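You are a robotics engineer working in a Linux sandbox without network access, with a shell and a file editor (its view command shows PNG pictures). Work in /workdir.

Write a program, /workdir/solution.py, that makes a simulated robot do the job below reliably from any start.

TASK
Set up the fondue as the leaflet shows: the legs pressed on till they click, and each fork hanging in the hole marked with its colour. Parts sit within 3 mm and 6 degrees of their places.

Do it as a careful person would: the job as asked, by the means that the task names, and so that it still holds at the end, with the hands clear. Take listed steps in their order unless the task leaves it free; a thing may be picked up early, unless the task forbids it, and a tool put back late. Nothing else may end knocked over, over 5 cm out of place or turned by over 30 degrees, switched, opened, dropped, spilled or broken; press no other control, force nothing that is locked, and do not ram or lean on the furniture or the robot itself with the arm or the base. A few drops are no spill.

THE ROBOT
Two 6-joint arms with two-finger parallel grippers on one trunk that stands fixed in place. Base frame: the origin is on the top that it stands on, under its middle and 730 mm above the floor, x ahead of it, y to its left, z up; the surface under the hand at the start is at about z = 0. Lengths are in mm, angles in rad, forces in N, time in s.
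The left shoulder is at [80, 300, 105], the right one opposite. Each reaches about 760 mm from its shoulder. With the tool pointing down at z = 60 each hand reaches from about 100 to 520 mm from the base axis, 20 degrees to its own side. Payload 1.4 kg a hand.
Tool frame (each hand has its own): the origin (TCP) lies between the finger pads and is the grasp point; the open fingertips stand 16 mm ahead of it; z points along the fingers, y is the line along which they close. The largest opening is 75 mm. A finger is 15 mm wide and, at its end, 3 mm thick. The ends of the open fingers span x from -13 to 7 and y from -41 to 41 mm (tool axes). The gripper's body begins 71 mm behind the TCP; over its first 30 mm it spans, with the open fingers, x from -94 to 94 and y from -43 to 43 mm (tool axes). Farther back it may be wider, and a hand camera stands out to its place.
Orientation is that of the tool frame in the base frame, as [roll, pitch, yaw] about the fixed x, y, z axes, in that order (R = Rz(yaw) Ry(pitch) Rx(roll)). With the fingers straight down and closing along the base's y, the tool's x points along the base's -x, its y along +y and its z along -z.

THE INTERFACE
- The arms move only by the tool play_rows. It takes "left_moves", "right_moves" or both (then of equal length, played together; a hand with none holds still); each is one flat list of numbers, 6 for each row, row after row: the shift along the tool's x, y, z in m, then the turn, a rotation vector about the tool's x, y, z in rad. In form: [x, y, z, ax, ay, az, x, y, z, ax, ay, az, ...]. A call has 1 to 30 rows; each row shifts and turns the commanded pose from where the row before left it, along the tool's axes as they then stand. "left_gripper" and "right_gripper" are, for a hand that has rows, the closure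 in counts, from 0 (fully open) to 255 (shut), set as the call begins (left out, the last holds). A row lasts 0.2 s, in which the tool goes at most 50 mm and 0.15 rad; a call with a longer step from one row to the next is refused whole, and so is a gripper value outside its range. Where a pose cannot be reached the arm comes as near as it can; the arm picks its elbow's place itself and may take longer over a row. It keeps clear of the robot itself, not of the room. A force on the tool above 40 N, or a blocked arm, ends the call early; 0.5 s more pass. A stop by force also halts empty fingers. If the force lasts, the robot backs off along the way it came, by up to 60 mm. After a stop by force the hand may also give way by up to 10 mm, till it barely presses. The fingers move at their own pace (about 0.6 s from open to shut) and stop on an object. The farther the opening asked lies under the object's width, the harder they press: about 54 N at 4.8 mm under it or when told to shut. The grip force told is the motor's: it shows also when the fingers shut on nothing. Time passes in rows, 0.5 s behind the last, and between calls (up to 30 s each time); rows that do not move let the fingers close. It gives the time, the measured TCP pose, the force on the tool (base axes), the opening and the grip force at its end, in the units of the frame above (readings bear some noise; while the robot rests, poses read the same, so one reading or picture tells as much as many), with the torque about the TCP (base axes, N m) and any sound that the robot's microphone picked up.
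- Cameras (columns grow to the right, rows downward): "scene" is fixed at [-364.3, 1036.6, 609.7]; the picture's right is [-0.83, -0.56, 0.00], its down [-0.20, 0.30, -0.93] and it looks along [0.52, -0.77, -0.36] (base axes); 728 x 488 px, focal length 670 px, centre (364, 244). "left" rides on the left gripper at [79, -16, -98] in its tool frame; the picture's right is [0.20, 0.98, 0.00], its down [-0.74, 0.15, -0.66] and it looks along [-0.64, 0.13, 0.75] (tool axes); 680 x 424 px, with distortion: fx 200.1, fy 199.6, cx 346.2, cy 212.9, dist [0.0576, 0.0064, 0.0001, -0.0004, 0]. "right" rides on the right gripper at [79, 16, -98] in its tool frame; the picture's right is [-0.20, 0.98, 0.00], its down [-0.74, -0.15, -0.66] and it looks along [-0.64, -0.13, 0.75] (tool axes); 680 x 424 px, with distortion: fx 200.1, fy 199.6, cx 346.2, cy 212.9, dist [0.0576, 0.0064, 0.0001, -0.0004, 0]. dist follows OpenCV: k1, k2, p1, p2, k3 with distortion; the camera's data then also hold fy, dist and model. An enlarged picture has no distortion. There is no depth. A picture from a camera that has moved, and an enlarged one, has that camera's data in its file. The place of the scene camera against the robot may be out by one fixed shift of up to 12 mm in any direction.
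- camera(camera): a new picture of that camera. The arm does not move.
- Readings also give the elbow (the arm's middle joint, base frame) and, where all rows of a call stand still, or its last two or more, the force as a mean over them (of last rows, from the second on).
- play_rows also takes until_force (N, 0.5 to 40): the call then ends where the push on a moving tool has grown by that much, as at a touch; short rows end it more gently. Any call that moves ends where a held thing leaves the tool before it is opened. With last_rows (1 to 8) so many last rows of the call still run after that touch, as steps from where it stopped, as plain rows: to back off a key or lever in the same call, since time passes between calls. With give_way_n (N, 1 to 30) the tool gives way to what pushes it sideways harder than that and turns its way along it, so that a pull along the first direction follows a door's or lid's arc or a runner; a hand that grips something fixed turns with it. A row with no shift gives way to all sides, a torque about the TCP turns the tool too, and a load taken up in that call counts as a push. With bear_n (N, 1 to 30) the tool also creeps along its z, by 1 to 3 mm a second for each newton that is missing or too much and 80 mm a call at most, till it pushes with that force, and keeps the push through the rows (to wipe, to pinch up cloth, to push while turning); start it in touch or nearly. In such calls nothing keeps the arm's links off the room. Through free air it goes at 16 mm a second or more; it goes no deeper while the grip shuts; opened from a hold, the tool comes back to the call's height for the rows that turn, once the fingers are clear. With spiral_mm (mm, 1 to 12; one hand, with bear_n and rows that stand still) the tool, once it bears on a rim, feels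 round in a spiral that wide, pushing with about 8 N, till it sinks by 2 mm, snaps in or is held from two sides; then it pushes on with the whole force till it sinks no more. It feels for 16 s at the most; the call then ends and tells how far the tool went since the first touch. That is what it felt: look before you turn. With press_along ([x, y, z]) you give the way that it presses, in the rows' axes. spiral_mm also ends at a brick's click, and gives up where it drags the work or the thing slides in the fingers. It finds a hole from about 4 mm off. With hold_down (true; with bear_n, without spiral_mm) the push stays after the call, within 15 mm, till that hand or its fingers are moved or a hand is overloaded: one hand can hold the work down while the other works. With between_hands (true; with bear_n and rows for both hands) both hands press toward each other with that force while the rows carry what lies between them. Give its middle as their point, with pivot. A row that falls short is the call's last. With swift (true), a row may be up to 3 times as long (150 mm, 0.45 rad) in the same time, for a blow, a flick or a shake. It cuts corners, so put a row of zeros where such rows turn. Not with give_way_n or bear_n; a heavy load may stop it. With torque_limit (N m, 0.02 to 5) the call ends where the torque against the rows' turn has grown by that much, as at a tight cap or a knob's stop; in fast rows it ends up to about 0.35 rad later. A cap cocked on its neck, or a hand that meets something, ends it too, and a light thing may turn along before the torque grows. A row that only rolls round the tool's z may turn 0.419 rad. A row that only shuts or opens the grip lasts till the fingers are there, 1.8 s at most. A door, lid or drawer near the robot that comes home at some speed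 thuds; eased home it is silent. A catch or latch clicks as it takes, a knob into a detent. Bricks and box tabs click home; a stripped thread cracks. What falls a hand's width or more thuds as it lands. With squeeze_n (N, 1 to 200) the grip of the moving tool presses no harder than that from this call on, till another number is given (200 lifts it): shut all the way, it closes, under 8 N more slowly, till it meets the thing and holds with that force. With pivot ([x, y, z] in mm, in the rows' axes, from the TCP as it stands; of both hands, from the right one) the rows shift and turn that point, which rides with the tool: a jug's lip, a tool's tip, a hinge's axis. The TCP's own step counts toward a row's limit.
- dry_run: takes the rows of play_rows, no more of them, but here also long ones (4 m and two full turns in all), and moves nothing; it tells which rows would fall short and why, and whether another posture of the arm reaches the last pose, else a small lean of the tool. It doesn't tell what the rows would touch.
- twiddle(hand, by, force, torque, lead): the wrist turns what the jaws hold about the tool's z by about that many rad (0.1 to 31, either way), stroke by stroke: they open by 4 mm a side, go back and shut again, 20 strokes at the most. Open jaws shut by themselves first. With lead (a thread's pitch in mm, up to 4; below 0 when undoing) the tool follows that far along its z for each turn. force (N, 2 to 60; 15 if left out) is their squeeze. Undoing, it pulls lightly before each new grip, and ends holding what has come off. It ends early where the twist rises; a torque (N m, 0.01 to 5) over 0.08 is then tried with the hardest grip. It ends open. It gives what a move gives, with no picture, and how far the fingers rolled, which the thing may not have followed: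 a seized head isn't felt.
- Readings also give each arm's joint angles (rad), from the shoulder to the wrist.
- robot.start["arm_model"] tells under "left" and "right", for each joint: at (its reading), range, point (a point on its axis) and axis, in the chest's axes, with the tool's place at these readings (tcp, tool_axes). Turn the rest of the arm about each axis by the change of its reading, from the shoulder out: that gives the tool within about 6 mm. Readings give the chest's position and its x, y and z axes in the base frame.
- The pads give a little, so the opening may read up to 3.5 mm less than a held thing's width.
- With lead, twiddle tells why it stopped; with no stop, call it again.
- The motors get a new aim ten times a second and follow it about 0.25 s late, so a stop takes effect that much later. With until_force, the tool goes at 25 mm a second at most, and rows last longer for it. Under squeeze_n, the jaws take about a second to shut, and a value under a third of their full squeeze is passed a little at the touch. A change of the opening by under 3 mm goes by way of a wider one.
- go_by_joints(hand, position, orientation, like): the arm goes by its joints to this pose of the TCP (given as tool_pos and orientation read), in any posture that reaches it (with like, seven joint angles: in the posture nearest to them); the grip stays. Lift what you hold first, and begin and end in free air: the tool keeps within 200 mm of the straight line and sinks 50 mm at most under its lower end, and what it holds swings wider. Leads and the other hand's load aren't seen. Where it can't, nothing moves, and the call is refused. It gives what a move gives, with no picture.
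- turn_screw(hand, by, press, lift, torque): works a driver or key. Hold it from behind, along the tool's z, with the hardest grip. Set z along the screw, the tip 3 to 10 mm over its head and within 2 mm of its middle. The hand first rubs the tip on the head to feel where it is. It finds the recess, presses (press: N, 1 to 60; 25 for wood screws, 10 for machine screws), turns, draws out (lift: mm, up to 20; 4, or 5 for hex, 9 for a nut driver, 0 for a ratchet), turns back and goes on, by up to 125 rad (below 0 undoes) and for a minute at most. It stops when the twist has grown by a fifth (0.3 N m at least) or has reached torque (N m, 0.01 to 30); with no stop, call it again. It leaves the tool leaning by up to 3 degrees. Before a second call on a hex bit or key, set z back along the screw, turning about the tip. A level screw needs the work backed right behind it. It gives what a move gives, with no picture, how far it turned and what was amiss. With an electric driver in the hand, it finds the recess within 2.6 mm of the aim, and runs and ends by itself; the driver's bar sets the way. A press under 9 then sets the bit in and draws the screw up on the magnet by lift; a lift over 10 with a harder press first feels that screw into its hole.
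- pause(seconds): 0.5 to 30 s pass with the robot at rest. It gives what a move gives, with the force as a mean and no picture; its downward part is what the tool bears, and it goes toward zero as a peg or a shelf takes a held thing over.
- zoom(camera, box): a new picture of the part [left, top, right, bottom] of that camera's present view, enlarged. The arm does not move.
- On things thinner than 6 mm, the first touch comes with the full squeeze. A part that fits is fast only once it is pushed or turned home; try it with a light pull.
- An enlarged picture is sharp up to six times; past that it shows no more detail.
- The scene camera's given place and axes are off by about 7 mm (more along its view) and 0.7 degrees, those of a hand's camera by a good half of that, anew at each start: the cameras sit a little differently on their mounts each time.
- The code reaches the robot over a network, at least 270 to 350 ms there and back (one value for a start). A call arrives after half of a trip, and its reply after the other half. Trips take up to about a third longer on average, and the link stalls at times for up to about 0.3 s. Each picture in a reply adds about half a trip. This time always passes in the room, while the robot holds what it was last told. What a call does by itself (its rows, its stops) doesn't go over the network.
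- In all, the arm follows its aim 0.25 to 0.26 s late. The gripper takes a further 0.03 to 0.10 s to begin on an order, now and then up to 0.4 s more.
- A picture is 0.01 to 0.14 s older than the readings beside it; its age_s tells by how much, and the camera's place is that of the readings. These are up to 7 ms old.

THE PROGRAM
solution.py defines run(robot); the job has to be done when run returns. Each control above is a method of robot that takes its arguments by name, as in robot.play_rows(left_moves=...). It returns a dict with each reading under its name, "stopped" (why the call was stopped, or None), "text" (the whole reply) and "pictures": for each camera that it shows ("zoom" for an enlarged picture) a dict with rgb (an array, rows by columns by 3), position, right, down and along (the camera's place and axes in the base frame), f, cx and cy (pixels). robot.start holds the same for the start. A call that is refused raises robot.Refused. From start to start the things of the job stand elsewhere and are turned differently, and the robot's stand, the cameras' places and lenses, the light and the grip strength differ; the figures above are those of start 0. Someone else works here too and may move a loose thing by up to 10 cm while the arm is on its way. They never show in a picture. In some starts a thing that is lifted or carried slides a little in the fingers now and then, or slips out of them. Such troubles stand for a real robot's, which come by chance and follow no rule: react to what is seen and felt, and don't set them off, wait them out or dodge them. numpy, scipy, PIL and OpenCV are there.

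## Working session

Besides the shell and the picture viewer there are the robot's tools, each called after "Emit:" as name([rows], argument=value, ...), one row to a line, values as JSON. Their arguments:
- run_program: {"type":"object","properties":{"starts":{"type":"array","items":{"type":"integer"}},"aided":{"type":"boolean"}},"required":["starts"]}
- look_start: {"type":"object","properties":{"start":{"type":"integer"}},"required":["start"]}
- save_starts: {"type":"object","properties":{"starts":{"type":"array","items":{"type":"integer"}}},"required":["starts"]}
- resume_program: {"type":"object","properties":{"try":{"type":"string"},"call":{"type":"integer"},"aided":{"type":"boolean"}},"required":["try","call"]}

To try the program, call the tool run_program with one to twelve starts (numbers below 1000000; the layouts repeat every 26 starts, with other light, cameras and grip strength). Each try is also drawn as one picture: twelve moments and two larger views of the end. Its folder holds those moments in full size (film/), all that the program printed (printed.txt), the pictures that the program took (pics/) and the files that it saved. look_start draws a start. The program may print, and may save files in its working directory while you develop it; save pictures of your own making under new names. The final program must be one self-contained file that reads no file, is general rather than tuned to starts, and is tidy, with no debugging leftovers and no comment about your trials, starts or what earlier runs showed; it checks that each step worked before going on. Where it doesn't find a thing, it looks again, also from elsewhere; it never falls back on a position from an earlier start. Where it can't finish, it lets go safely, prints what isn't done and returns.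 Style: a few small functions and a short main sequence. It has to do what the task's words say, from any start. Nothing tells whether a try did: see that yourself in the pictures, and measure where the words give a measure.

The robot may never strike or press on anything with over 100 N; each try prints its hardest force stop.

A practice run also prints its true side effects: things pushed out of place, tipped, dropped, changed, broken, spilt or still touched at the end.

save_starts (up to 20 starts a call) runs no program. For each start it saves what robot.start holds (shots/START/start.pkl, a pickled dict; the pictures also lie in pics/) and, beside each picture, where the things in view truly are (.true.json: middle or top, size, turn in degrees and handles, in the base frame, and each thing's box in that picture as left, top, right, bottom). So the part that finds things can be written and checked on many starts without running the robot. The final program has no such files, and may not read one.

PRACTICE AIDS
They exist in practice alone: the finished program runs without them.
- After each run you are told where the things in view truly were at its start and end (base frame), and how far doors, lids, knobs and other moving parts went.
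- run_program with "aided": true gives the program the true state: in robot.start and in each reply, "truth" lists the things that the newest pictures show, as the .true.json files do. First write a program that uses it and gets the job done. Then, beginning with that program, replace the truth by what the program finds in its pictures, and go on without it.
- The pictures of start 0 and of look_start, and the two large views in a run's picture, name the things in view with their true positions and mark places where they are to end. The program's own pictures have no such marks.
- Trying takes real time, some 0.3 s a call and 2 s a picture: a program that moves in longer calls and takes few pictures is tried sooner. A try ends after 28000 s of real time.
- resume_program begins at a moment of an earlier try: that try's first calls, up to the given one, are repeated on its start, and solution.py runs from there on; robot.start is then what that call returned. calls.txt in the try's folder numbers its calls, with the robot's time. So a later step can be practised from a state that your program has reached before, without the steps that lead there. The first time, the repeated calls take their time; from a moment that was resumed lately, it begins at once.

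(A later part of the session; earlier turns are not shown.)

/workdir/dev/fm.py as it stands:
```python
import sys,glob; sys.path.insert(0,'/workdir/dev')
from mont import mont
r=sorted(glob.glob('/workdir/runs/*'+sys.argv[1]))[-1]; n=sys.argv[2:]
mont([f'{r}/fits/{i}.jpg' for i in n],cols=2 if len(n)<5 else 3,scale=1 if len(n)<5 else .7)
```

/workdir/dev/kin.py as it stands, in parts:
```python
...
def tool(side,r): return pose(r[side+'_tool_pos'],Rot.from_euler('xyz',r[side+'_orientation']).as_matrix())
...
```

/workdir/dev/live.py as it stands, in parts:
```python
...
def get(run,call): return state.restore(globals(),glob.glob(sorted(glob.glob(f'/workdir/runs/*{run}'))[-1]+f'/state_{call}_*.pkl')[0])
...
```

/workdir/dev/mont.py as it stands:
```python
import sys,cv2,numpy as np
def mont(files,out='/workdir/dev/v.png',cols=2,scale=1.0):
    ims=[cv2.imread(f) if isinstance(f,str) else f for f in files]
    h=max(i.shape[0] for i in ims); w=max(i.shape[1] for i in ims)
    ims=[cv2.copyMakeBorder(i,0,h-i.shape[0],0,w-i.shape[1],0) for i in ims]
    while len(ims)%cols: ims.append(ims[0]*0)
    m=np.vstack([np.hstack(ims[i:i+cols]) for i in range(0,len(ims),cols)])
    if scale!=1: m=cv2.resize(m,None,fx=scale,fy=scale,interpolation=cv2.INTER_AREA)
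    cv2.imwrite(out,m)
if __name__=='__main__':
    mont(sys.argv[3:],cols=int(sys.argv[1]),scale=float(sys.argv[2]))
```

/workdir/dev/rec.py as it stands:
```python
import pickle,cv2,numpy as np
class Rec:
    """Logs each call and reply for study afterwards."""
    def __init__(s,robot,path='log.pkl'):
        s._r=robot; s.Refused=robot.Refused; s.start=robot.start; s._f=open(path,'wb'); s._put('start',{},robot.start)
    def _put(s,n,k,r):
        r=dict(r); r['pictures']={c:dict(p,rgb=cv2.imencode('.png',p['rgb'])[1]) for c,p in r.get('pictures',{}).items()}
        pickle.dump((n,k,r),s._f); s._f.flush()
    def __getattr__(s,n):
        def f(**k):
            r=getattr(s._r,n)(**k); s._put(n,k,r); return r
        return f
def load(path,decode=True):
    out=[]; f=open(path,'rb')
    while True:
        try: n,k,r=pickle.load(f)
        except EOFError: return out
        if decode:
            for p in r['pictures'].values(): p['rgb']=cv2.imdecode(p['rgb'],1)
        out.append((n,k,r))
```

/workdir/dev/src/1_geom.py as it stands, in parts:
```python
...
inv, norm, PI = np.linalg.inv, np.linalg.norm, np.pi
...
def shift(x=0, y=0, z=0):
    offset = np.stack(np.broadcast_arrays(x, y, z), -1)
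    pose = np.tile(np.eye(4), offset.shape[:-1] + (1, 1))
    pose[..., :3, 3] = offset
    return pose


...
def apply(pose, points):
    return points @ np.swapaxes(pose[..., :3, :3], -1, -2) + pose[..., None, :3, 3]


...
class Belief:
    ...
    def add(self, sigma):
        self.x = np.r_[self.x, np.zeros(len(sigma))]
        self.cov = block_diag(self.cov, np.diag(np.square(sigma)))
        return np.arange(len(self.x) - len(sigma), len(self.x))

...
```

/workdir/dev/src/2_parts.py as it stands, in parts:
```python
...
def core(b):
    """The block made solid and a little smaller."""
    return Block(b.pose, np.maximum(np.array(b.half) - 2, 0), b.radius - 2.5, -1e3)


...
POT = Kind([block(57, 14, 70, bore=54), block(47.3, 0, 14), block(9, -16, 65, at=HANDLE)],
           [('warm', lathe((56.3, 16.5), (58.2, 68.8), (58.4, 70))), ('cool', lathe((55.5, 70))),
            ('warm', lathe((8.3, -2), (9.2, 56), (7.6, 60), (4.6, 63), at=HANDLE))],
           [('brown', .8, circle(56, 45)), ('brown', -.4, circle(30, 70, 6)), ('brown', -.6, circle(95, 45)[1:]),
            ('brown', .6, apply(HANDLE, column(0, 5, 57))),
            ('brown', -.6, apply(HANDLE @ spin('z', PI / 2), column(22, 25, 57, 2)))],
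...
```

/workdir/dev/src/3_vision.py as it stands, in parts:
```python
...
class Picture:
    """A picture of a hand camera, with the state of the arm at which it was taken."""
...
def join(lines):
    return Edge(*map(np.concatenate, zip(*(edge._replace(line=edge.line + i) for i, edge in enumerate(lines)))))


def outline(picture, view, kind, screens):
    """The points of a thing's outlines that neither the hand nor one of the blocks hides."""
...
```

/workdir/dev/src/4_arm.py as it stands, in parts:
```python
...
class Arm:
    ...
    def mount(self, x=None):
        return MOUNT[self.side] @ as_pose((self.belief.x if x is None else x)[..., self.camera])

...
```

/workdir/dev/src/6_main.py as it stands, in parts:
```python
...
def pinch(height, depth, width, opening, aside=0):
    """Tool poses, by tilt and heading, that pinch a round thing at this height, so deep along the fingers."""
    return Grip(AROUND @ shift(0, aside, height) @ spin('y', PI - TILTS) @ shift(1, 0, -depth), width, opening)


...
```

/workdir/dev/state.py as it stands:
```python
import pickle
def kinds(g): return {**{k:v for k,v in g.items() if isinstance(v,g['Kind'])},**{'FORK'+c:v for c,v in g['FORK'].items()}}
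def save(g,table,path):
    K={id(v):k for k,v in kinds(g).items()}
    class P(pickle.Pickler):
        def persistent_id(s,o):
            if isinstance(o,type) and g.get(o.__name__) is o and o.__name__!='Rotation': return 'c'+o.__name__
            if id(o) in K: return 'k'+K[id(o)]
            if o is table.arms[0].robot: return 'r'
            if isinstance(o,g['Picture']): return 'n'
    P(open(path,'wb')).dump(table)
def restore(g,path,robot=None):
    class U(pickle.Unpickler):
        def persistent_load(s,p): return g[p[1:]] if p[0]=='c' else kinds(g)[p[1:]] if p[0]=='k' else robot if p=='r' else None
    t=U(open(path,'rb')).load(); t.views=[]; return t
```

View /workdir/dev/v.png

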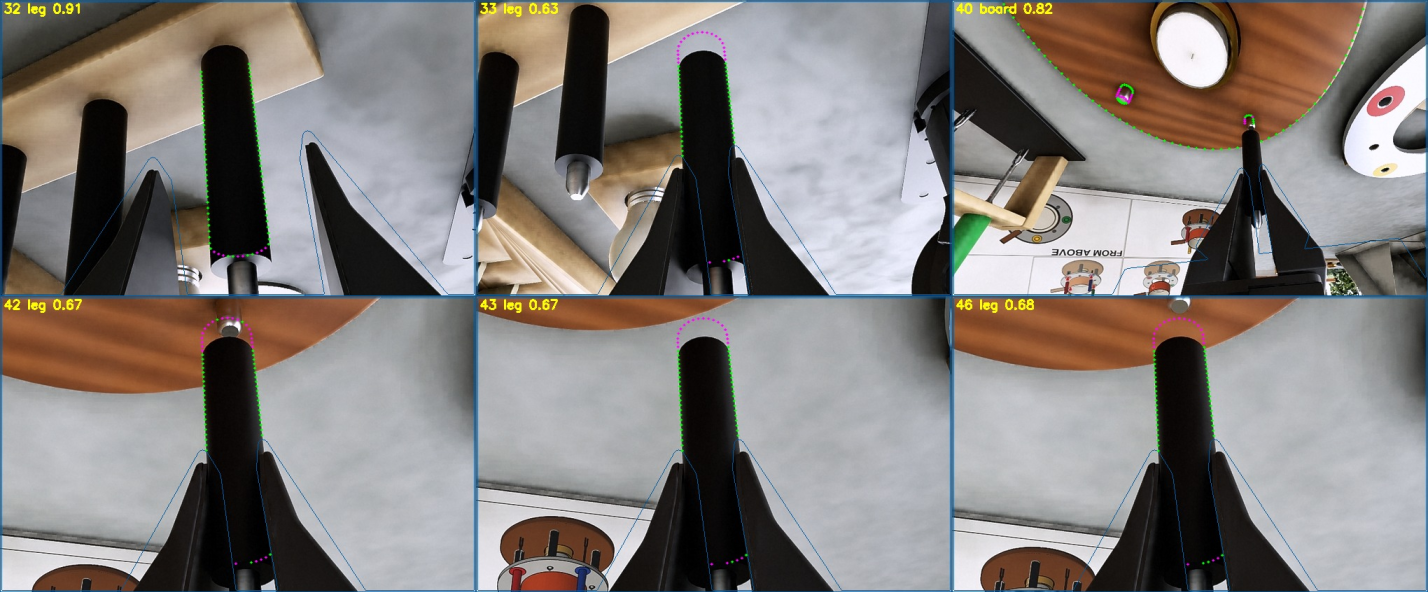

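```bash
cd /workdir/dev; cat common.py | head -40; cat > t17.py <<'E'
from live import *
from rec import load
import re
for run in sorted(glob.glob('/workdir/runs/026*')):
    L=load(run+'/log.pkl',False); last=None
    for c,(n,k,r) in enumerate(L):
        if 'left_tool_pos' in r: cur=r
        if n=='zoom' and r.get('truth'):
            s=k['camera']; tool=shift(*cur[s+'_tool_pos']); tool[:3,:3]=Rotation.from_euler('xyz',cur[s+'_orientation']).as_matrix()
            if c<60: continue
            if run.endswith('75') and c==151: print(r['truth'][:3])
    break
L=load('/workdir/runs/026_start75/log.pkl',False)
for c in (148,151,156): print([t for t in L[c][2]['truth'] if 'leg' in str(t)])
E
python3 t17.py
```

```text
import json,pickle,numpy as np,cv2
def truth(s):
    seen={}
    for c in ['scene','left','right']:
        for t in json.load(open(f'/workdir/shots/{s}/pics/000_{c}.true.json'))['things']:
            seen[(t['name'],tuple(t.get('centre',t.get('top',[0]))))]=t
    return list(seen.values())
def start(s): return pickle.load(open(f'/workdir/shots/{s}/start.pkl','rb'))
[{'name': 'fondue leg', 'centre': [184.0, 179.0, 53.0], 'size': [15.0, 15.0, 81.0], 'yaw': -77.0, 'tilt': 0, 'foot_top_z': [12.0, 93.0]}, {'name': 'fondue leg', 'centre': [229.0, 189.0, 53.0], 'size': [15.0, 15.0, 81.0], 'yaw': -77.0, 'tilt': 0, 'foot_top_z': [12.0, 93.0]}, {'name': 'fondue leg', 'centre': [274.0, 199.0, 53.0], 'size': [15.0, 15.0, 81.0], 'yaw': -77.0, 'tilt': 0, 'foot_top_z': [12.0, 93.0]}, {'name': 'fondue leg', 'centre': [319.0, 209.0, 53.0], 'size': [15.0, 15.0, 81.0], 'yaw': -77.0, 'tilt': 0, 'foot_top_z': [12.0, 93.0]}]
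[{'name': 'fondue leg', 'centre': [185.0, 180.0, 101.0], 'size': [15.0, 15.0, 81.0], 'yaw': -77.0, 'tilt': 1, 'foot_top_z': [60.0, 141.0]}, {'name': 'fondue leg', 'centre': [229.0, 189.0, 53.0], 'size': [15.0, 15.0, 81.0], 'yaw': -77.0, 'tilt': 0, 'foot_top_z': [12.0, 93.0]}, {'name': 'fondue leg', 'centre': [274.0, 199.0, 53.0], 'size': [15.0, 15.0, 81.0], 'yaw': -77.0, 'tilt': 0, 'foot_top_z': [12.0, 93.0]}, {'name': 'fondue leg', 'centre': [319.0, 209.0, 53.0], 'size': [15.0, 15.0, 81.0], 'yaw': -77.0, 'tilt': 0, 'foot_top_z': [12.0, 93.0]}]
[{'name': 'fondue leg', 'centre': [332.0, -152.0, 90.0], 'size': [15.0, 15.0, 81.0], 'yaw': -137.0, 'tilt': 1, 'foot_top_z': [49.0, 131.0]}, {'name': 'fondue leg', 'centre': [229.0, 189.0, 53.0], 'size': [15.0, 15.0, 81.0], 'yaw': -77.0, 'tilt': 0, 'foot_top_z': [12.0, 93.0]}, {'name': 'fondue leg', 'centre': [274.0, 199.0, 53.0], 'size': [15.0, 15.0, 81.0], 'yaw': -77.0, 'tilt': 0, 'foot_top_z': [12.0, 93.0]}, {'name': 'fondue leg', 'centre': [319.0, 209.0, 53.0], 'size': [15.0, 15.0, 81.0], 'yaw': -77.0, 'tilt': 0, 'foot_top_z': [12.0, 93.0]}]
```

```bash
cd /workdir/dev; cat > t17.py <<'E'
from live import *
from rec import load
import re
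for run in sorted(glob.glob('/workdir/runs/02[0-6]*')+glob.glob('/workdir/runs/01[6-9]*')):
    try: L=load(run+'/log.pkl',False)
    except Exception as e: continue
    prev=None; prevtool=None; out=[]; picks=0
    for c,(n,k,r) in enumerate(L):
        if 'left_tool_pos' in r: cur=r
        if n=='play_rows' and 255 in (k.get('left_gripper'),k.get('right_gripper')): picks+=1
        if n=='zoom' and r.get('truth') and c>40:
            s=k['camera']; tool=shift(*cur[s+'_tool_pos']); tool[:3,:3]=Rotation.from_euler('xyz',cur[s+'_orientation']).as_matrix()
            ts=[t for t in r['truth'] if 'centre' in t and any(w in t['name'] for w in ('fondue leg','fork','burner','tea light','pot ring','fondue pot')) and 'holder' not in t['name']]
            if not ts: continue
            now=[(t['name'],apply(inv(tool),np.array([t['centre']]))[0],t.get('tilt'),t.get('yaw')) for t in ts]
            held=cur[s+'_gripper_force']>20
            if held and prev:
                for nm,p,ti,ya in now:
                    if norm(p)>85: continue
                    d=[p-q for m,q,_,_ in prev if m==nm]
                    if not d: continue
                    d=min(d,key=norm); moved=apply(inv(tool),np.array([apply(prevtool,np.array([p-d]))[0]]))[0]-p
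                    if 4<norm(d)<25 and norm(moved)>8: out.append(f'   c{c} {nm} {d} tilt {ti} opening {cur[s+"_opening"]}')
            prev=now; prevtool=tool
    print(run[-11:],picks); 
    if out: print('\n'.join(out))
E
python3 t17.py
```

```text
018_start26 13
   c61 burner cup [12.9 -4.7 -0.2] tilt 0 opening 46.6
   c96 tea light [ 9.1 -7.8  1.8] tilt 0 opening 36.1
   c351 fondue fork [ 1.6 -5.6  3.1] tilt 1 opening 13.0
   c396 fondue fork [5.7 4.5 0.1] tilt 1 opening 12.8
018_start27 5
   c81 burner cup [-5.3  2.6  2.2] tilt 1 opening 46.9
   c117 tea light [-4.1 -2.3  4.8] tilt 2 opening 36.0
018_start28 12
   c66 burner cup [ 9.9  4.4 -1.2] tilt 0 opening 46.4
   c103 tea light [-5.9  2.2  4.2] tilt 1 opening 36.4
   c136 fondue leg [ 6.9  9.1 -1.7] tilt 1 opening 13.7
   c167 fondue leg [ 7.5  6.8 -1.2] tilt 0 opening 13.7
   c199 fondue leg [ 8.3  5.7 -0.6] tilt 2 opening 13.7
   c231 fondue leg [ 5.5  6.3 -0.9] tilt 1 opening 13.7
   c265 pot ring [4.8 2.7 0.7] tilt 1 opening 46.4
   c333 fondue fork [-0.7 -5.   4.6] tilt 0 opening 13.0
   c383 fondue fork [6.1 0.3 1.9] tilt 1 opening 13.0
018_start29 12
   c68 burner cup [  4.6 -13.7   0. ] tilt 2 opening 46.4
   c105 tea light [ 8.3 -5.   1. ] tilt 1 opening 36.0
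   c140 fondue leg [-7.9 12.2  0.1] tilt 1 opening 13.6
   c177 fondue leg [ 6.8 17.6 -1.8] tilt 1 opening 13.6
   c211 fondue leg [ 7.1 19.8 -0.3] tilt 1 opening 13.6
   c243 fondue leg [ 3.4 15.6 -0.3] tilt 1 opening 13.6
   c277 pot ring [6.3 6.5 3. ] tilt 1 opening 46.4
   c347 fondue pot [ 4.9 -9.2 -6.3] tilt 1 opening 5.6
   c420 fondue fork [ 0.5 -3.9 -0.9] tilt 1 opening 12.8
   c456 fondue fork [ 2.3 -6.8 -2. ] tilt 1 opening 12.8
018_start31 1
   c68 burner cup [ 6.8  7.6 -1.6] tilt 1 opening 46.9
/018_start4 8
   c62 burner cup [3.5 3.7 2. ] tilt 1 opening 46.8
   c157 fondue leg [-3.6 18.8 -2.6] tilt 1 opening 13.5
   c189 fondue leg [-5.4 19.4  0.6] tilt 1 opening 13.2
   c223 fondue leg [-4.  20.5  1. ] tilt 0 opening 13.2
   c255 fondue leg [-5.  14.8  0.4] tilt 0 opening 13.2
   c287 pot ring [2.4 8.9 3. ] tilt 1 opening 46.5
022_start28 2
   c96 tea light [-4.9  1.   4.2] tilt 1 opening 36.4
022_start31 2
   c67 burner cup [ 3.1  0.3 -7.7] tilt 0 opening 3.6
022_start32 1
   c63 burner cup [ 2.6 -3.6  0.4] tilt 0 opening 3.4
022_start33 2
   c66 burner cup [ 6.8 -4.9 -0.8] tilt 1 opening 3.8
   c98 tea light [ 0.3 -2.3  4.5] tilt 1 opening 36.5
022_start34 2
   c103 tea light [-5.6 -3.1 -9.4] tilt 1 opening 36.5
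022_start35 2
   c80 burner cup [  4.1 -20.6  -2.5] tilt 2 opening 46.9
   c121 tea light [ 4.1 -2.9  1.6] tilt 1 opening 36.3
022_start39 3
   c62 burner cup [ 2.1  5.3 -2.6] tilt 1 opening 4.0
   c103 tea light [ 2.2 -2.4 -4.6] tilt 3 opening 36.0
022_start41 2
   c97 tea light [-5.3 -9.1  1.4] tilt 0 opening 36.1
022_start44 2
   c64 burner cup [ 4.2  7.1 -2.5] tilt 1 opening 4.3
   c97 tea light [-3.9 -1.   2.8] tilt 1 opening 36.3
022_start48 3
022_start50 5
022_start51 2
   c62 burner cup [ -7.  -20.7   0.5] tilt 1 opening 4.1
   c93 tea light [  8.3 -11.5   0. ] tilt 1 opening 36.1
023_start32 0
024_start32 0
025_start32 1
   c64 tea light [-10.   -6.2  -8.2] tilt 0 opening 36.1
026_start53 14
   c82 burner cup [ 3.7 -6.9 -2.1] tilt 0 opening 4.1
   c119 tea light [ 3.2 -2.9  4.1] tilt 0 opening 36.3
   c158 fondue leg [-1.3 14.6  0.3] tilt 0 opening 13.7
   c195 fondue leg [-0.6 15.  -0.3] tilt 1 opening 13.3
   c251 fondue leg [-1.1 15.9 -1.2] tilt 1 opening 13.7
   c288 fondue leg [-0.9 13.3 -0.7] tilt 0 opening 13.7
   c326 pot ring [-1.7  6.9 -2.8] tilt 2 opening 46.2
   c481 fondue fork [ 3.7 -5.2 -1.4] tilt 1 opening 12.9
   c524 fondue fork [ 5.6 -8.9 -1.2] tilt 1 opening 12.9
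026_start56 0
026_start57 13
   c89 burner cup [ 4.9 -1.  -8.2] tilt 1 opening 3.8
   c164 fondue leg [ 0.2 -9.5  2.4] tilt 1 opening 13.4
   c205 fondue leg [-0.5 -8.7  2.3] tilt 0 opening 13.4
   c240 fondue leg [-1.3 -9.4  5.6] tilt 0 opening 13.4
   c276 fondue leg [-0.1 -7.5  4. ] tilt 0 opening 13.4
   c314 pot ring [-1.3 -5.   2.1] tilt 1 opening 46.3
   c357 fondue pot [2.4 5.2 3. ] tilt 4 opening 4.8
   c396 fondue fork [-0.1  4.3  3.6] tilt 0 opening 12.7
   c452 fondue fork [-2.1  2.2  5.1] tilt 1 opening 13.0
   c534 fondue fork [2.9 5.7 0.7] tilt 0 opening 12.7
026_start58 1
026_start59 18
   c85 burner cup [ 5.9 -7.7 -0.3] tilt 1 opening 3.8
   c121 tea light [ 0.1 -2.6  4.4] tilt 0 opening 36.4
   c156 fondue leg [-1.  -7.8 -0.1] tilt 1 opening 13.6
   c196 fondue leg [ 0.5 -9.5  0.5] tilt 1 opening 13.6
   c234 fondue leg [ -0.  -10.3   1.4] tilt 1 opening 13.6
   c269 fondue leg [ 1.6 -9.5  0.7] tilt 0 opening 13.3
   c335 pot ring [-2.3 -3.9 -0.1] tilt 1 opening 46.5
   c375 fondue pot [9.1 2.9 4.6] tilt 2 opening 3.8
   c412 fondue fork [-1.2  3.4  4.8] tilt 0 opening 12.9
   c466 fondue fork [-4.9  0.2 -1.8] tilt 56 opening 12.9
   c472 fondue fork [ 2.5 -4.5  0.7] tilt 3 opening 12.9
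   c479 fondue fork [3.4 3.6 1.2] tilt 49 opening 12.9
   c484 fondue fork [-6.3 -4.5  1.1] tilt 24 opening 12.9
   c498 fondue fork [-5.7  0.1 -1.1] tilt 41 opening 12.9
   c510 fondue fork [2.8 2.4 2.7] tilt 57 opening 12.9
   c514 fondue fork [-7.3 -0.9 -2.7] tilt 54 opening 12.9
   c520 fondue fork [ 4.5 -1.7 -0.1] tilt 3 opening 12.9
   c526 fondue fork [3.3 2.9 1.7] tilt 50 opening 12.9
   c530 fondue fork [-8.2  0.5 -2.1] tilt 63 opening 12.9
   c537 fondue fork [ 4.5 -3.2  0.5] tilt 4 opening 12.9
   c545 fondue fork [5.5 1.7 2.3] tilt 48 opening 12.9
   c549 fondue fork [-8.  -1.7 -0.9] tilt 38 opening 12.9
026_start60 18
   c125 tea light [-5.5 -3.5 -9.9] tilt 0 opening 36.0
   c164 fondue leg [ 3.2  6.3 -1.7] tilt 1 opening 13.6
   c203 fondue leg [3.3 5.4 0.1] tilt 1 opening 13.6
   c240 fondue leg [4.  5.6 1.6] tilt 1 opening 13.6
   c284 fondue leg [3.2 4.3 1.8] tilt 0 opening 13.3
   c324 pot ring [4.4 2.8 2.1] tilt 1 opening 46.2
   c381 fondue pot [ 2.8 10.5  1.6] tilt 1 opening 5.4
   c422 fondue fork [-0.5 -4.   0.3] tilt 0 opening 12.9
   c484 fondue fork [-2.8 -2.  -3.8] tilt 1 opening 12.9
   c526 fondue fork [-1.4 -3.8  0.3] tilt 0 opening 12.9
   c532 fondue fork [-4.3 -2.2 -4.6] tilt 0 opening 12.9
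   c539 fondue fork [-9.6  0.2  1.3] tilt 57 opening 12.9
   c545 fondue fork [7.  6.6 1. ] tilt 42 opening 12.9
   c562 fondue fork [-21.1  -9.2  -0.2] tilt 101 opening 12.9
026_start61 15
   c111 burner cup [12.7 -5.1 -5.1] tilt 1 opening 3.6
   c154 tea light [ 3.6 -2.1  1.1] tilt 0 opening 36.3
   c190 fondue leg [ 5.2 13.6 -2.8] tilt 1 opening 13.4
   c225 fondue leg [ 6.6 14.2 -2.4] tilt 0 opening 13.4
   c277 fondue leg [ 5.1 13.2 -1.6] tilt 0 opening 13.4
   c329 fondue leg [ 3.3 10.9 -1.3] tilt 0 opening 13.4
   c366 pot ring [3.4 5.5 0.5] tilt 1 opening 46.3
   c402 fondue pot [2.9 4.  1.5] tilt 2 opening 5.5
   c410 fondue pot [5.4 5.1 8. ] tilt 2 opening 5.5
   c447 fondue fork [ 0.4 -5.5  2. ] tilt 0 opening 13.0
   c493 fondue fork [ 8.  -4.2  0.9] tilt 0 opening 12.7
   c536 fondue fork [-0.9 -3.8 -1. ] tilt 0 opening 12.7
026_start62 10
   c82 burner cup [ 3.6  2.7 -2.9] tilt 1 opening 3.9
   c119 tea light [ 12.6 -15.9   1.6] tilt 1 opening 36.1
   c155 fondue leg [  2.6 -16.5  -2.2] tilt 0 opening 13.6
   c186 fondue leg [ 1.4 -0.9  8.2] tilt 1 opening 13.6
   c190 fondue leg [  3.1 -16.5   0.5] tilt 1 opening 13.3
   c244 fondue leg [ 9.2 11.5 -7.1] tilt 88 opening 13.6
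   c248 fondue leg [-23.9  -5.5   4.7] tilt 95 opening 13.6
   c257 fondue leg [18.  -5.4 -2. ] tilt 53 opening 13.6
   c276 fondue leg [-9.6 13.2  5.4] tilt 30 opening 13.6
026_start63 12
   c80 burner cup [ 6.2  3.6 -4.4] tilt 1 opening 4.0
   c116 tea light [ 8.5 -8.2  3.4] tilt 1 opening 36.3
   c151 fondue leg [ -6.2 -13.6   0.2] tilt 0 opening 13.2
   c188 fondue leg [ -8.1 -13.2  -0.4] tilt 1 opening 13.5
   c227 fondue leg [-10.5 -13.7   0.9] tilt 0 opening 13.5
   c263 fondue leg [ -6.5 -11.5   0.3] tilt 1 opening 13.5
   c300 pot ring [-6.  -5.8 -0.1] tilt 1 opening 46.5
   c345 fondue pot [ -1.3 -11.8   7.3] tilt 2 opening 4.6
   c426 fondue fork [-1.3  4.7 -0.7] tilt 1 opening 12.9
   c470 fondue fork [-1.1  6.9 -0.5] tilt 1 opening 12.9
026_start64 13
   c83 burner cup [  9.9 -11.    4.1] tilt 1 opening 3.8
   c120 tea light [-6.7  3.6  2.1] tilt 0 opening 36.5
   c156 fondue leg [ -3.4 -15.3   0.4] tilt 1 opening 13.3
   c197 fondue leg [ -3.5 -17.9   0.9] tilt 1 opening 13.3
   c247 fondue leg [ -3.8 -17.5   1.5] tilt 1 opening 13.3
   c286 fondue leg [ -0.4 -13.1   2. ] tilt 1 opening 13.3
   c326 pot ring [-3.5 -7.6 -0.1] tilt 1 opening 46.4
   c359 fondue pot [ 6.   0.7 10.6] tilt 3 opening 4.2
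   c368 fondue pot [ -4.5 -17.1   7.1] tilt 2 opening 4.2
   c451 fondue fork [-3.1  2.6 -1.7] tilt 1 opening 12.9
   c491 fondue fork [-5.1  7.3 -1.2] tilt 1 opening 12.9
   c532 fondue fork [ 1.1 -3.3  1.9] tilt 0 opening 12.9
026_start66 19
   c80 burner cup [ -3.5  -0.  -10. ] tilt 1 opening 3.6
   c134 tea light [-3.   0.2 -7.7] tilt 2 opening 36.4
   c172 fondue leg [ 3.7 -4.6 -2.2] tilt 0 opening 13.5
   c213 fondue leg [ 2.5 -5.2 -1.5] tilt 0 opening 13.5
   c249 fondue leg [ 2.7 -6.  -0.2] tilt 0 opening 13.5
   c285 fondue leg [ 2.8 -4.1 -0.4] tilt 0 opening 13.5
   c320 pot ring [-4.5 -0.9  3.8] tilt 5 opening 47.1
   c326 pot ring [ 1.9 -4.7  4.3] tilt 3 opening 46.8
   c366 fondue pot [ 3.1 -1.6 -6.6] tilt 0 opening 5.2
   c483 fondue fork [-4.   0.1 -2.7] tilt 1 opening 12.7
   c523 fondue fork [-6.5  3.4 -2.2] tilt 0 opening 12.7
026_start75 14
   c83 burner cup [ 0.5 15.8 -1.3] tilt 1 opening 4.0
   c117 tea light [ 3.3 19.3 -4.3] tilt 1 opening 36.2
   c155 fondue leg [11.1 -2.2 -7.2] tilt 1 opening 13.2
   c214 fondue leg [15.8  0.4  0.4] tilt 1 opening 13.6
   c256 fondue leg [ 7.5 -6.1 -8.1] tilt 0 opening 13.2
   c297 fondue leg [ 5.7 -7.4 -7.6] tilt 0 opening 13.4
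   c333 pot ring [ 3.1 -6.5  0.3] tilt 1 opening 46.4
```

```bash
cd /workdir; cat runs/0{18,22,26}*/debug.txt | awk '/^== /{name=$2 $3} /^ felt/{f=1; next} f{ if ($0~/TROUBLE it sticks/) bad[name]++; else ok[name]++; f=0} END{for(k in bad) print "bad",k,bad[k]; for(k in ok) print "ok",k,ok[k]}'; f=runs/026_start59/debug.txt; n=$(grep -n "== pot" $f | head -1 | cut -d: -f1); sed -n "$((n-1)),$((n+36))p" $f | grep -v "route\|settle" | cut -c1-130;  grep -A9 "== tea" runs/026_start58/debug.txt | head -24; grep "####" runs/026_start58/debug.txt runs/026_start61/debug.txt | head -4; grep -h "check" runs/026*/debug.txt | wc -l; for s in runs/026*; do awk '/^== /{name=$2} /^ check/{if(name=="pot"||name=="ring") print name,$0}' $s/debug.txt; done | sort
```

```text
bad bluefork 2
bad leg 6
bad redfork 7
bad ring 8
ok leg 2
ok ring 1
#### job 7 call 347 t 628.9
== pot
 grip right (7, 8) cost 2.12
   fit 109 c358 pot OK n340 s0.81 u17 [ 0.9 -0.9  2.9  0.2 -0.1 -0.1  0.7] 2.5px/mm
   fit 110 c361 pot OK n315 s0.85 u5 [ 1.2 -1.2  0.4  0.  -0.1 -0.1  0.1] 3.0px/mm
   fit 111 c364 pot OK n308 s0.89 u1 [ 0.4 -0.  -0.1  0.1  0.   0.   0.1] 3.3px/mm
 at grasp [ 0.5  0.1 -1.   0.3  0.1  0.3]
 opening 3.8
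   fit 112 c367 pot OK n291 s0.87 u7 [-1.7 -1.3 -0.8  0.2 -0.8 -0.2 -0.1] 3.2px/mm
   fit 113 c375 ring OK n179 s0.69 u13 [-1.1 -3.6  0.5 -0.1  0.2 -0.4 -0.5] 2.6px/mm
   fit 114 c376 ring OK n167 s0.70 u3 [ 0.1 -0.   0.1  0.2  0.  -0.  -0.5] 2.3px/mm
   fit 115 c376 pot OK n293 s0.83 u2 [-0.   0.  -0.4 -0.1 -0.1 -0.1 -0.3] 3.3px/mm
 hover [-0.8  1.1 24.  -0.7 -0.5  0.2]
   fit 116 c380 ring OK n186 s0.67 u5 [-0.2 -0.7  0.4  0.2  0.1 -0.  -0.5] 2.8px/mm
   fit 117 c381 ring OK n173 s0.64 u3 [ 0.1 -0.   0.1  0.2  0.   0.  -0.4] 2.3px/mm
   fit 118 c381 pot OK n292 s0.82 u1 [ 0.  -0.1 -0.1 -0.1 -0.  -0.1 -0.1] 3.3px/mm
 hover [ 0.2 -0.7 17.6 -0.3 -0.4 -0.1]
 down to 9 [-0.2  1.   8.8  0.1 -0.1  0.1] F [ 2.1  4.3 -0.6]
 down to 0 [ 0.2  0.4 -0.2  0.2 -0.2 -0.1] F [-2.5 -4.1 -6.6]
   fit 119 c387 ring OK n153 s0.78 u3 [-0.7 -0.4 -0.8  0.   0.1  0.2 -0.4] 2.8px/mm
   fit 120 c388 ring OK n145 s0.81 u1 [ 0.  -0.  -0.1  0.1 -0.   0.  -0.4] 2.4px/mm
   fit 121 c388 pot OK n348 s0.71 u0 [ 0.6  0.5  0.1  0.5  0.1 -0.1 -0.1] 2.7px/mm
 check True [ 0.5  0.5  0.1  0.5  0.1 -0.1]
#### job 8 call 389 t 705.8
== blue fork
 grip right (8, 3) cost 3.47
== tea light
 grip left (8, 39) cost 5.90
 grip right (4, 11) cost 6.22
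  route 0 ends [28.5 64. ] lack 0.0
 grip right (4, 12) cost 7.27
 grip right (4, 19) cost 7.49
 grip left (9, 41) cost 7.55
TROUBLE there is no clear way
== tea light
 grip left (8, 39) cost 5.37
 grip right (4, 11) cost 6.18
 grip left (9, 41) cost 7.10
TROUBLE there is no clear way
== tea light
 grip left (8, 39) cost 5.90
 grip right (4, 11) cost 6.22
 grip left (9, 41) cost 6.92
TROUBLE there is no clear way
== tea light
 grip left (8, 39) cost 5.90
 grip right (4, 11) cost 6.22
 grip left (9, 41) cost 6.60
TROUBLE there is no clear way
== tea light
runs/026_start58/debug.txt:#### job 0 call 57 t 99.3
runs/026_start58/debug.txt:#### job 1 call 90 t 160.7
runs/026_start61/debug.txt:#### job 0 call 58 t 122.3
runs/026_start61/debug.txt:#### job 1 call 128 t 233.4
101
pot  check True [ 0.3  0.1 -0.6 -0.3  0.   1.3]
pot  check True [ 0.4  0.2  0.7 -0.1 -0.2 -0.5]
pot  check True [ 0.4  0.9  0.4  0.5 -0.4  0.1]
pot  check True [ 0.4 -0.1  0.2  0.2 -0.1 -0.5]
pot  check True [ 0.5  0.5  0.1  0.5  0.1 -0.1]
pot  check True [ 0.8 -0.4  0.6 -0.1  0.   2. ]
pot  check True [-0.2  0.8  0.2  0.2  0.2 -1. ]
pot  check True [-0.6 -0.3 -0.1  0.7  0.2 -2.2]
pot  check True [-1.1 -1.1 -0.7  0.4  0.7  0.6]
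ring  check True [-0.6  0.4  1.3 -0.1 -0.2 -0.2]
ring  check True [-0.8  1.   1.3 -0.  -0.5  0. ]
ring  check True [-1.   0.8  1.4 -0.  -0.3 -0. ]
ring  check True [-1.3  0.6  1.4  0.  -0.3 -0.2]
ring  check True [-1.3  0.9  1.4 -0.2 -0.4 -0.1]
ring  check True [-1.7  1.2  1.4 -0.3 -0.2 -0.6]
ring  check True [-1.9  0.1  0.6  0.1 -0.8  0.1]
ring  check True [-2.   0.8  1.5 -0.  -0.7 -0.1]
```

```bash
cd /workdir/dev; cat > t18.py <<'E'
import glob,sys
from rec import load
for run in sorted(glob.glob('/workdir/runs/'+sys.argv[1]+'*')):
    L=load(run+'/log.pkl',False); last={}; out=[]
    for c,(n,k,r) in enumerate(L):
        for t in r.get('truth') or []:
            if t['name'] in('fondue pot','pot ring','fondue board'):
                v=(*[int(a) for a in t['centre']],t.get('yaw'))
                if last.get(t['name'])!=v and t['name']=='fondue pot' and v[2] in(113,114,115): out.append(f'c{c}{v}')
                last[t['name']]=v
    if out: print(run[-7:],last.get('fondue board'),last.get('pot ring'),*out)
E
python3 t18.py 026
```

```text
start53 (295, 105, 14, -91.0) (296, 105, 90, -91.0) c407(325, 76, 115, -48.0) c408(323, 76, 114, -47.0)
start57 (233, 12, 14, -101.0) (233, 11, 90, -101.0) c367(255, -20, 115, -56.0) c368(255, -20, 114, -56.0) c419(255, -20, 114, -57.0) c423(255, -20, 114, -56.0) c501(255, -20, 114, -57.0)
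start59 (254, 106, 14, -83.0) (255, 105, 90, -83.0) c383(290, 84, 115, -33.0) c385(290, 84, 114, -33.0)
start60 (270, 110, 14, -90.0) (271, 110, 90, -90.0) c396(300, 83, 114, -45.0) c397(300, 82, 114, -45.0) c437(300, 82, 114, -44.0)
start61 (259, 60, 14, -87.0) (259, 60, 90, -87.0) c419(288, 35, 115, -41.0) c420(287, 34, 114, -41.0)
start63 (244, 114, 14, -92.0) (245, 114, 90, -91.0) c356(275, 87, 114, -44.0)
start64 (257, 114, 14, -89.0) (257, 113, 90, -90.0) c380(287, 87, 114, -45.0) c381(287, 86, 114, -45.0) c462(287, 86, 114, -44.0)
start66 (282, -491, 14, -87.0) (283, -491, 90, -87.0) c377(258, -521, 114, -130.0) c398(259, -521, 114, -130.0) c414(314, -518, 114, -42.0) c415(314, -517, 114, -42.0) c600(314, -518, 114, -42.0)
```

```bash
cd /workdir; grep "spot pot" runs/026_start59/debug.txt; python3 dev/fm.py 026_start59 109 111 118 121
```

```text
spot pot [ 348. -272.    0.] -10 +++++++++
```

View /workdir/dev/v.png

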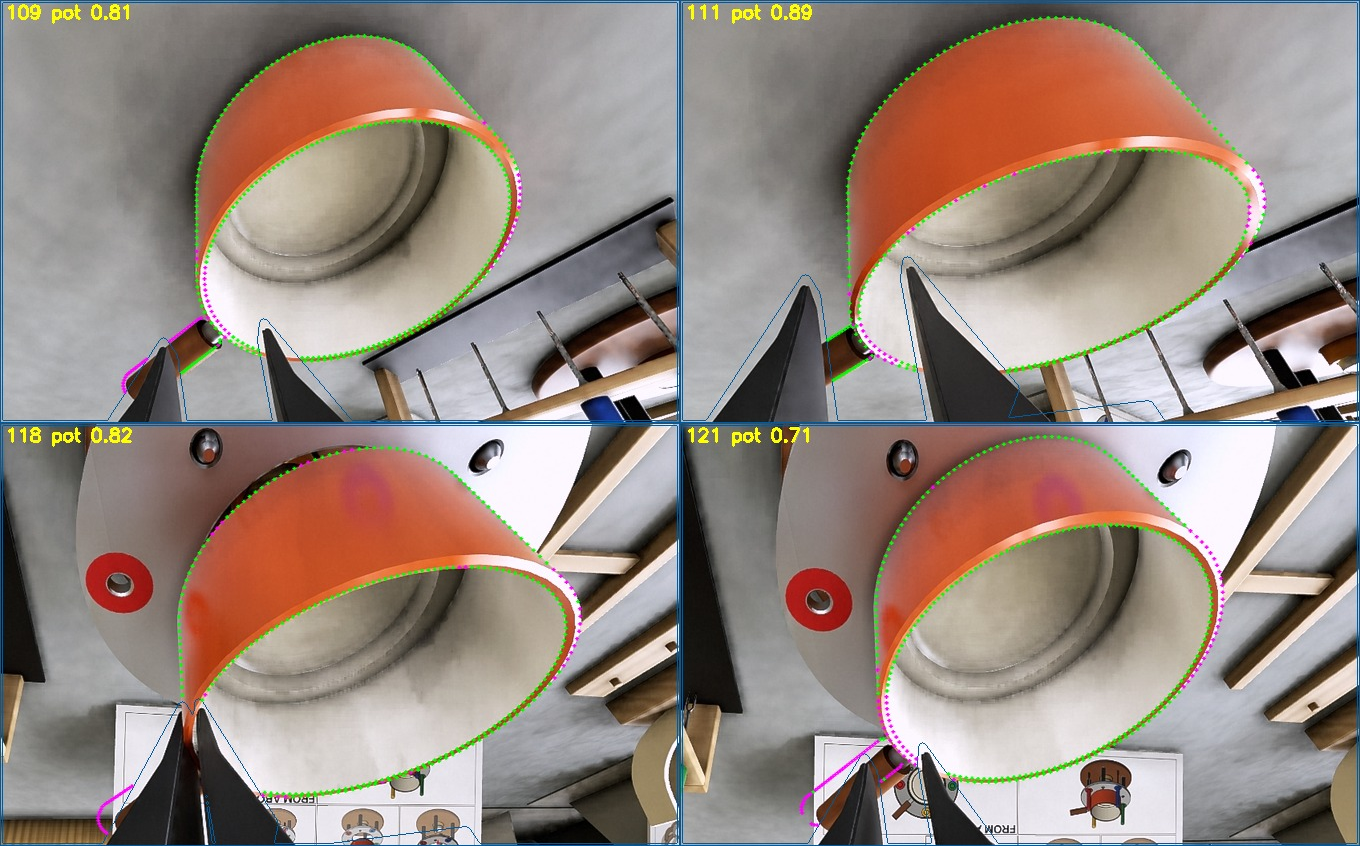

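```bash
cd /workdir/dev; cat > t19.py <<'E'
from live import *
t=get('026_start59',347); pot=t.kit[5]
kind=POT._replace(outlines=POT.outlines[2:])
for arm in t.arms:
  arm.opening=4
  p=Picture(arm,dict(rgb=np.zeros((424,680,3)),f=215,cx=346,cy=212))
  for way in (-55.5,55.5):
    g=pinch(60,6,3,36,way)
    for ti in (4,6,8):
        s=''
        for k in range(48):
            cam=g.holds[ti,k]@arm.mount(); p.pose=lambda x=None:cam
            n=len(outline(p,inv(cam),kind,[core(b) for b in POT.blocks]).points)
            f=p.free; p.free=np.ones_like(f); m=len(outline(p,inv(cam),kind,[]).points); p.free=f
            s+=str(min(9,int(10*n/max(m,1))))
        print(arm.side,way,ti,s)
E
python3 t19.py; grep -A1 "== pot" /workdir/runs/0{18,26}*/debug.txt | grep grip
```

```text
left -55.5 4 000000003578999987654433445678889999998885210000
left -55.5 6 100000035678999887544333334444556899888777543331
left -55.5 8 000000256788999888654566542233345798876655555551
left 55.5 4 000004689986554443211000112346899988875310000000
left 55.5 6 323345778887543322110000001235789998876420000011
left 55.5 8 555555666777543211111022344446889998877531000012
right -55.5 4 000000000257788999975432211122345556789999851000
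right -55.5 6 231100001367889998875321111112233445798888763323
right -55.5 8 552000003567889998876444443322222345788766655555
right 55.5 4 000001258888999998888765554556788899987631000000
right 55.5 6 011234567788899976555555444455788889987764100000
right 55.5 8 013555556667889865433333444456788889988776420000
/workdir/runs/018_start26/debug.txt- grip right (5, 7) cost 2.04
/workdir/runs/018_start28/debug.txt- grip right (5, 10) cost 2.77
/workdir/runs/018_start29/debug.txt- grip right (6, 4) cost 2.85
/workdir/runs/018_start29/debug.txt- grip left (6, 23) cost 2.83
/workdir/runs/018_start29/debug.txt- grip left (6, 23) cost 2.84
/workdir/runs/018_start4/debug.txt- grip right (6, 15) cost 10.68
/workdir/runs/018_start4/debug.txt- grip left (5, 4) cost 2.67
/workdir/runs/018_start4/debug.txt- grip left (5, 5) cost 3.37
/workdir/runs/018_start4/debug.txt- grip left (5, 2) cost 2.20
/workdir/runs/026_start53/debug.txt- grip right (7, 9) cost 2.10
/workdir/runs/026_start57/debug.txt- grip right (7, 16) cost 1.49
/workdir/runs/026_start59/debug.txt- grip right (7, 8) cost 2.12
/workdir/runs/026_start60/debug.txt- grip right (7, 9) cost 2.48
/workdir/runs/026_start61/debug.txt- grip right (7, 22) cost 2.43
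/workdir/runs/026_start63/debug.txt- grip right (7, 8) cost 2.03
/workdir/runs/026_start64/debug.txt- grip right (7, 8) cost 2.04
/workdir/runs/026_start66/debug.txt- grip right (9, 17) cost 13.24
/workdir/runs/026_start66/debug.txt- grip right (7, 7) cost 1.84
```

```bash
cd /workdir/dev; cat state.py t15.py; cat layouts.txt | cut -c1-200 | head -30
```

```text
import pickle
def kinds(g): return {**{k:v for k,v in g.items() if isinstance(v,g['Kind'])},**{'FORK'+c:v for c,v in g['FORK'].items()}}
def save(g,table,path):
    K={id(v):k for k,v in kinds(g).items()}
    class P(pickle.Pickler):
        def persistent_id(s,o):
            if isinstance(o,type) and g.get(o.__name__) is o and o.__name__!='Rotation': return 'c'+o.__name__
            if id(o) in K: return 'k'+K[id(o)]
            if o is table.arms[0].robot: return 'r'
            if isinstance(o,g['Picture']): return 'n'
    P(open(path,'wb')).dump(table)
def restore(g,path,robot=None):
    class U(pickle.Unpickler):
        def persistent_load(s,p): return g[p[1:]] if p[0]=='c' else kinds(g)[p[1:]] if p[0]=='k' else robot if p=='r' else None
    t=U(open(path,'rb')).load(); t.views=[]; return t
from live import *
t=get(sys.argv[1],int(sys.argv[2])); job=plan(*t.kit)[t.done]; arm=t.arms[1]; grip=job.grips[0]
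print(job.thing.pose()[:3,3], t.belief.x[arm.stand]*DEG, t.belief.x[arm.offsets]*57.3)
B=t.obstacles(arm); names=['fixed']*len(t.fixed)+[th.name for th in t.things for b in th.kind.blocks]+['feet']*2+['other']*14
for i in range(4):
  for j in (23,0,1,2):
    for rise in (0,30):
        q=arm.solve(shift(z=rise)@job.thing.pose()@grip.holds[i,j]); m,r=arm.balls(q[None],hand_balls(grip.opening))
        g=gaps(m[0,2:],B)-r[2:,None]; k=np.unravel_index(g.argmin(),g.shape); ap=norm(m[:,10:,None]-m[:,None,:5],axis=-1)-r[10:,None]-r[:5]
        print(i,j,rise,names[k[1]],k[0]+2,'%.1f'%g.min(),'self %.1f'%ap.min(),end=' | ')
    print()
== 0 cam [-364.3 1036.6  609.7] [ 0.5228 -0.7726 -0.3603] 670.4 (488, 728, 3) 200.1 (424, 680, 3) [ 0.0576  0.0064  0.0001 -0.0004  0.    ] [396.7, 295.8, 121.9] [0.1, -0.0, 105.0]
    burner cup [([432.0, -7.0, 10.0], 132.0)] {(48.0, 48.0, 19.0)}
    fondue board [([270.0, 10.0, 14.0], -90.0)] {(200.0, 200.0, 28.0)}
    fondue fork [([282.0, -143.0, 89.0], -92.0), ([194.0, -140.0, 89.0], -92.0), ([326.0, -145.0, 89.0], -92.0), ([238.0, -142.0, 89.0], -92.0)] {(14.0, 14.0, 147.0)}
    fondue leg [([216.0, 383.0, 53.0], -87.0), ([262.0, 385.0, 53.0], -87.0), ([308.0, 387.0, 53.0], -87.0), ([354.0, 389.0, 53.0], -87.0)] {(15.0, 15.0, 81.0)}
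    fondue pot [([381.0, -398.0, 35.0], -82.0)] {(199.0, 117.0, 70.0)}
    lamp slat [([404.0, 490.0, 71.0], 0.0)] {(112.0, 6.0, 127.0)}
    peg board [([285.0, 386.0, 10.0], 3.0)] {(190.0, 44.0, 20.0)}
    pot ring [([227.0, 241.0, 18.0], -93.0)] {(192.0, 192.0, 7.0)}
    ring rest [([227.0, 241.0, 7.0], -93.0)] {(102.0, 180.0, 14.0)}
    tea light [([227.0, -338.0, 8.0], 9.0)] {(38.0, 38.0, 16.0)}
== 1 cam [-931.1 -887.5 1043.4] [ 0.64   0.561 -0.525] 670.4 (488, 728, 3) 200.1 (424, 680, 3) [ 0.0576  0.0064  0.0001 -0.0004  0.    ] [396.8, 295.6, 122.4] [0.1, -0.1, 105.0]
    burner cup [([26.0, -124.0, 10.0], -97.0)] {(48.0, 48.0, 19.0)}
    fondue board [([295.0, 105.0, 14.0], -91.0)] {(200.0, 200.0, 28.0)}
    fondue fork [([206.0, -67.0, 89.0], -98.0), ([119.0, -55.0, 89.0], -98.0), ([250.0, -72.0, 89.0], -98.0), ([163.0, -61.0, 89.0], -98.0)] {(14.0, 14.0, 147.0)}
    fondue leg [([155.0, 484.0, 53.0], -85.0), ([201.0, 487.0, 53.0], -85.0), ([293.0, 495.0, 53.0], -85.0)] {(15.0, 15.0, 81.0)}
    fondue pot [([509.0, -251.0, 35.0], -40.0)] {(199.0, 117.0, 70.0)}
    leaflet [([607.0, 133.0, 133.0], -95.0)] {(420.0, 193.0, 265.0)}
    peg board [([224.0, 489.0, 10.0], 5.0)] {(190.0, 44.0, 20.0)}
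    pot ring [([348.0, 336.0, 18.0], -95.0)] {(192.0, 192.0, 7.0)}
    ring rest [([348.0, 336.0, 7.0], -95.0)] {(102.0, 180.0, 14.0)}
    sample sign [([390.0, -495.0, 20.0], -90.0)] {(120.0, 40.0, 40.0)}
    tea light [([348.0, -249.0, 8.0], 155.0)] {(38.0, 38.0, 16.0)}
== 2 cam [  57.5   10.7 1145.9] [ 0.102   0.1142 -0.9882] 609.1 (488, 728, 3) 200.1 (424, 680, 3) [ 0.0576  0.0064  0.0001 -0.0004  0.    ] [397.2, 295.8, 121.8] [0.0, 0.2, 105.1]
    burner cup [([414.0, -1.0, 10.0], 27.0)] {(48.0, 48.0, 19.0)}
    fondue board [([263.0, 61.0, 14.0], -89.0)] {(200.0, 200.0, 28.0)}
    fondue fork [([329.0, -111.0, 89.0], -88.0), ([241.0, -115.0, 89.0], -88.0), ([373.0, -110.0, 89.0], -88.0), ([285.0, -113.0, 89.0], -88.0)] {(14.0, 14.0, 147.0)}
    fondue leg [([145.0, 429.0, 53.0], -85.0), ([282.0, 441.0, 53.0], -85.0)] {(15.0, 15.0, 81.0)}
    fondue pot [([362.0, -289.0, 35.0], 130.0)] {(199.0, 117.0, 70.0)}
    fork holder [([307.0, -112.0, 43.0], 2.0)] {(196.0, 60.0, 86.0)}
```

```bash
cd /workdir/dev; cat > t20.py <<'E'
import glob,sys,re,numpy as np,collections
np.set_printoptions(precision=2,suppress=True)
D=collections.defaultdict(list)
for run in sorted(sum((glob.glob('/workdir/runs/'+a+'*') for a in sys.argv[1:]),[])):
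    for l in open(run+'/debug.txt'):
        if l.startswith('== '): name=l.split()[-1]
        m=re.match(r' grip (\w+) \((\d+), (\d+)\)',l)
        if m: side,ti,k=m[1],int(m[2]),int(m[3])
        m=re.match(r' (hover|down to \S+|press) [^\[]*\[([^\]]*)\]',l)
        if m:
            v=np.array(m[2].split(),float); a=np.radians(k*7.5); R=np.array([[np.cos(a),np.sin(a)],[-np.sin(a),np.cos(a)]]); v=np.r_[R@v[:2],v[2]]
            if m[1]=='hover': hover=v; first=True
            elif first:
                first=False; h=float(m[1].split()[-1]); D[name,side,'stuck' if v[2]>h+2.3 else 'in'].append(np.r_[hover[:2],v])
            elif m[1]=='down to 0' or 'snap' in l: D[name,side,'home'].append(np.r_[hover[:2],v])
for k in sorted(D): print(k,len(D[k]),np.median(D[k],0),np.std(D[k],0))
E
python3 t20.py 026
```

```text
('cup', 'left', 'in') 6 [ 0.16  0.14 -0.12  0.11 -0.2 ] [0.36 0.34 0.55 0.42 0.31]
('cup', 'right', 'in') 5 [ 0.46 -0.19  0.21 -0.23 -0.1 ] [0.34 0.43 0.43 0.22 0.36]
('fork', 'left', 'home') 12 [-0.19 -0.1   0.66  0.3  -1.25] [0.29 0.41 0.44 0.46 0.45]
('fork', 'left', 'in') 13 [-0.16 -0.11  0.23  0.27 64.5 ] [0.33 0.39 1.09 0.69 1.24]
('fork', 'right', 'home') 14 [-0.43 -0.05  0.93  0.23 -0.55] [0.44 0.39 0.91 0.64 0.73]
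('fork', 'right', 'in') 15 [-0.4  -0.01  0.05  0.14 64.1 ] [0.44 0.38 0.94 0.56 1.17]
('fork', 'right', 'stuck') 7 [-0.18 -0.25  1.48  0.6  68.8 ] [0.5  0.32 1.13 0.36 0.32]
('leg', 'left', 'home') 30 [-0.22 -0.01 -0.63  0.22 -0.95] [0.46 0.33 1.   0.65 0.88]
('leg', 'left', 'in') 29 [-0.2  -0.05  0.02  0.02  5.6 ] [0.47 0.33 0.8  0.46 0.8 ]
('leg', 'left', 'stuck') 8 [-0.12  0.14  2.87 -0.32 12.35] [1.79 0.38 7.8  0.52 1.36]
('leg', 'right', 'home') 7 [-0.41  0.02 -0.56 -0.25 -1.  ] [0.37 0.39 0.96 1.01 1.74]
('leg', 'right', 'in') 8 [-0.49  0.06 -0.2  -0.01  5.75] [0.35 0.39 1.41 0.4  1.03]
('light', 'left', 'in') 1 [ 0.5  -0.07  1.45  0.31  3.3 ] [0. 0. 0. 0. 0.]
('light', 'right', 'in') 9 [-0.17  0.1   0.56 -0.01  3.9 ] [0.48 0.51 1.   0.62 1.28]
('pot', 'right', 'home') 9 [-0.23  0.1   0.35  0.17 -0.2 ] [0.37 0.37 0.48 0.45 0.5 ]
('pot', 'right', 'in') 9 [-0.23  0.1  -0.14 -0.02  7.9 ] [0.37 0.37 0.61 0.68 0.86]
('ring', 'left', 'home') 7 [ 0.07  0.07 -1.41 -0.57  1.2 ] [0.44 0.14 0.35 0.22 0.38]
('ring', 'left', 'in') 7 [ 0.07  0.07 -1.7  -0.28  3.9 ] [0.44 0.14 0.35 0.42 0.53]
('ring', 'left', 'stuck') 1 [-0.92  0.35  1.13  0.99 10.9 ] [0. 0. 0. 0. 0.]
('ring', 'right', 'home') 6 [-0.49  0.46 -2.72  0.35  3.5 ] [0.46 0.5  0.54 0.77 1.05]
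('ring', 'right', 'in') 6 [-0.49  0.46 -2.76  1.27  4.45] [0.46 0.5  0.69 0.85 0.61]
('ring', 'right', 'stuck') 2 [ 0.25  0.25  0.74 -0.46 13.55] [0.25 0.18 0.32 0.46 0.65]
```

```bash
cd /workdir/dev; cat > t21.py <<'E'
import glob,sys,numpy as np,collections
from rec import load
D=collections.defaultdict(set)
for run in sorted(glob.glob('/workdir/runs/026*')):
    L=load(run+'/log.pkl',False)
    for n,k,r in L[-150:]:
        T=r.get('truth') or []; R=[t for t in T if t['name']=='pot ring' and t['centre'][2] in (89,90,91)]
        if not R: continue
        for t in T:
            if 'centre' not in t: continue
            d=np.hypot(*(np.array(t['centre'])-R[0]['centre'])[:2])
            if d<90 and t['centre'][2]<(120 if 'pot' in t['name'] else 100): D[t['name']].add((run,round(d,2),t['centre'][2],*t.get('foot_top_z',(0,0))))
for k,v in D.items(): print(k,len(v),np.mean([a[1:] for a in v],0))
E
python3 t21.py; python3 fm.py 026_start75 95 99 103 104
```

```text
fondue board 12 [ 0.81833333 14.          0.         28.        ]
burner cup 12 [ 0.735 21.    11.    30.   ]
tea light 14 [ 1.55071429 28.         20.         37.        ]
pot ring 14 [ 0.         90.21428571 85.64285714 94.35714286]
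fondue pot 10 [ 39.809 114.     79.    149.   ]
fondue leg 39 [67.93487179 57.         16.         97.        ]
fondue fork 41 [ 81.07634146  96.3902439   22.53658537 169.85365854]
```

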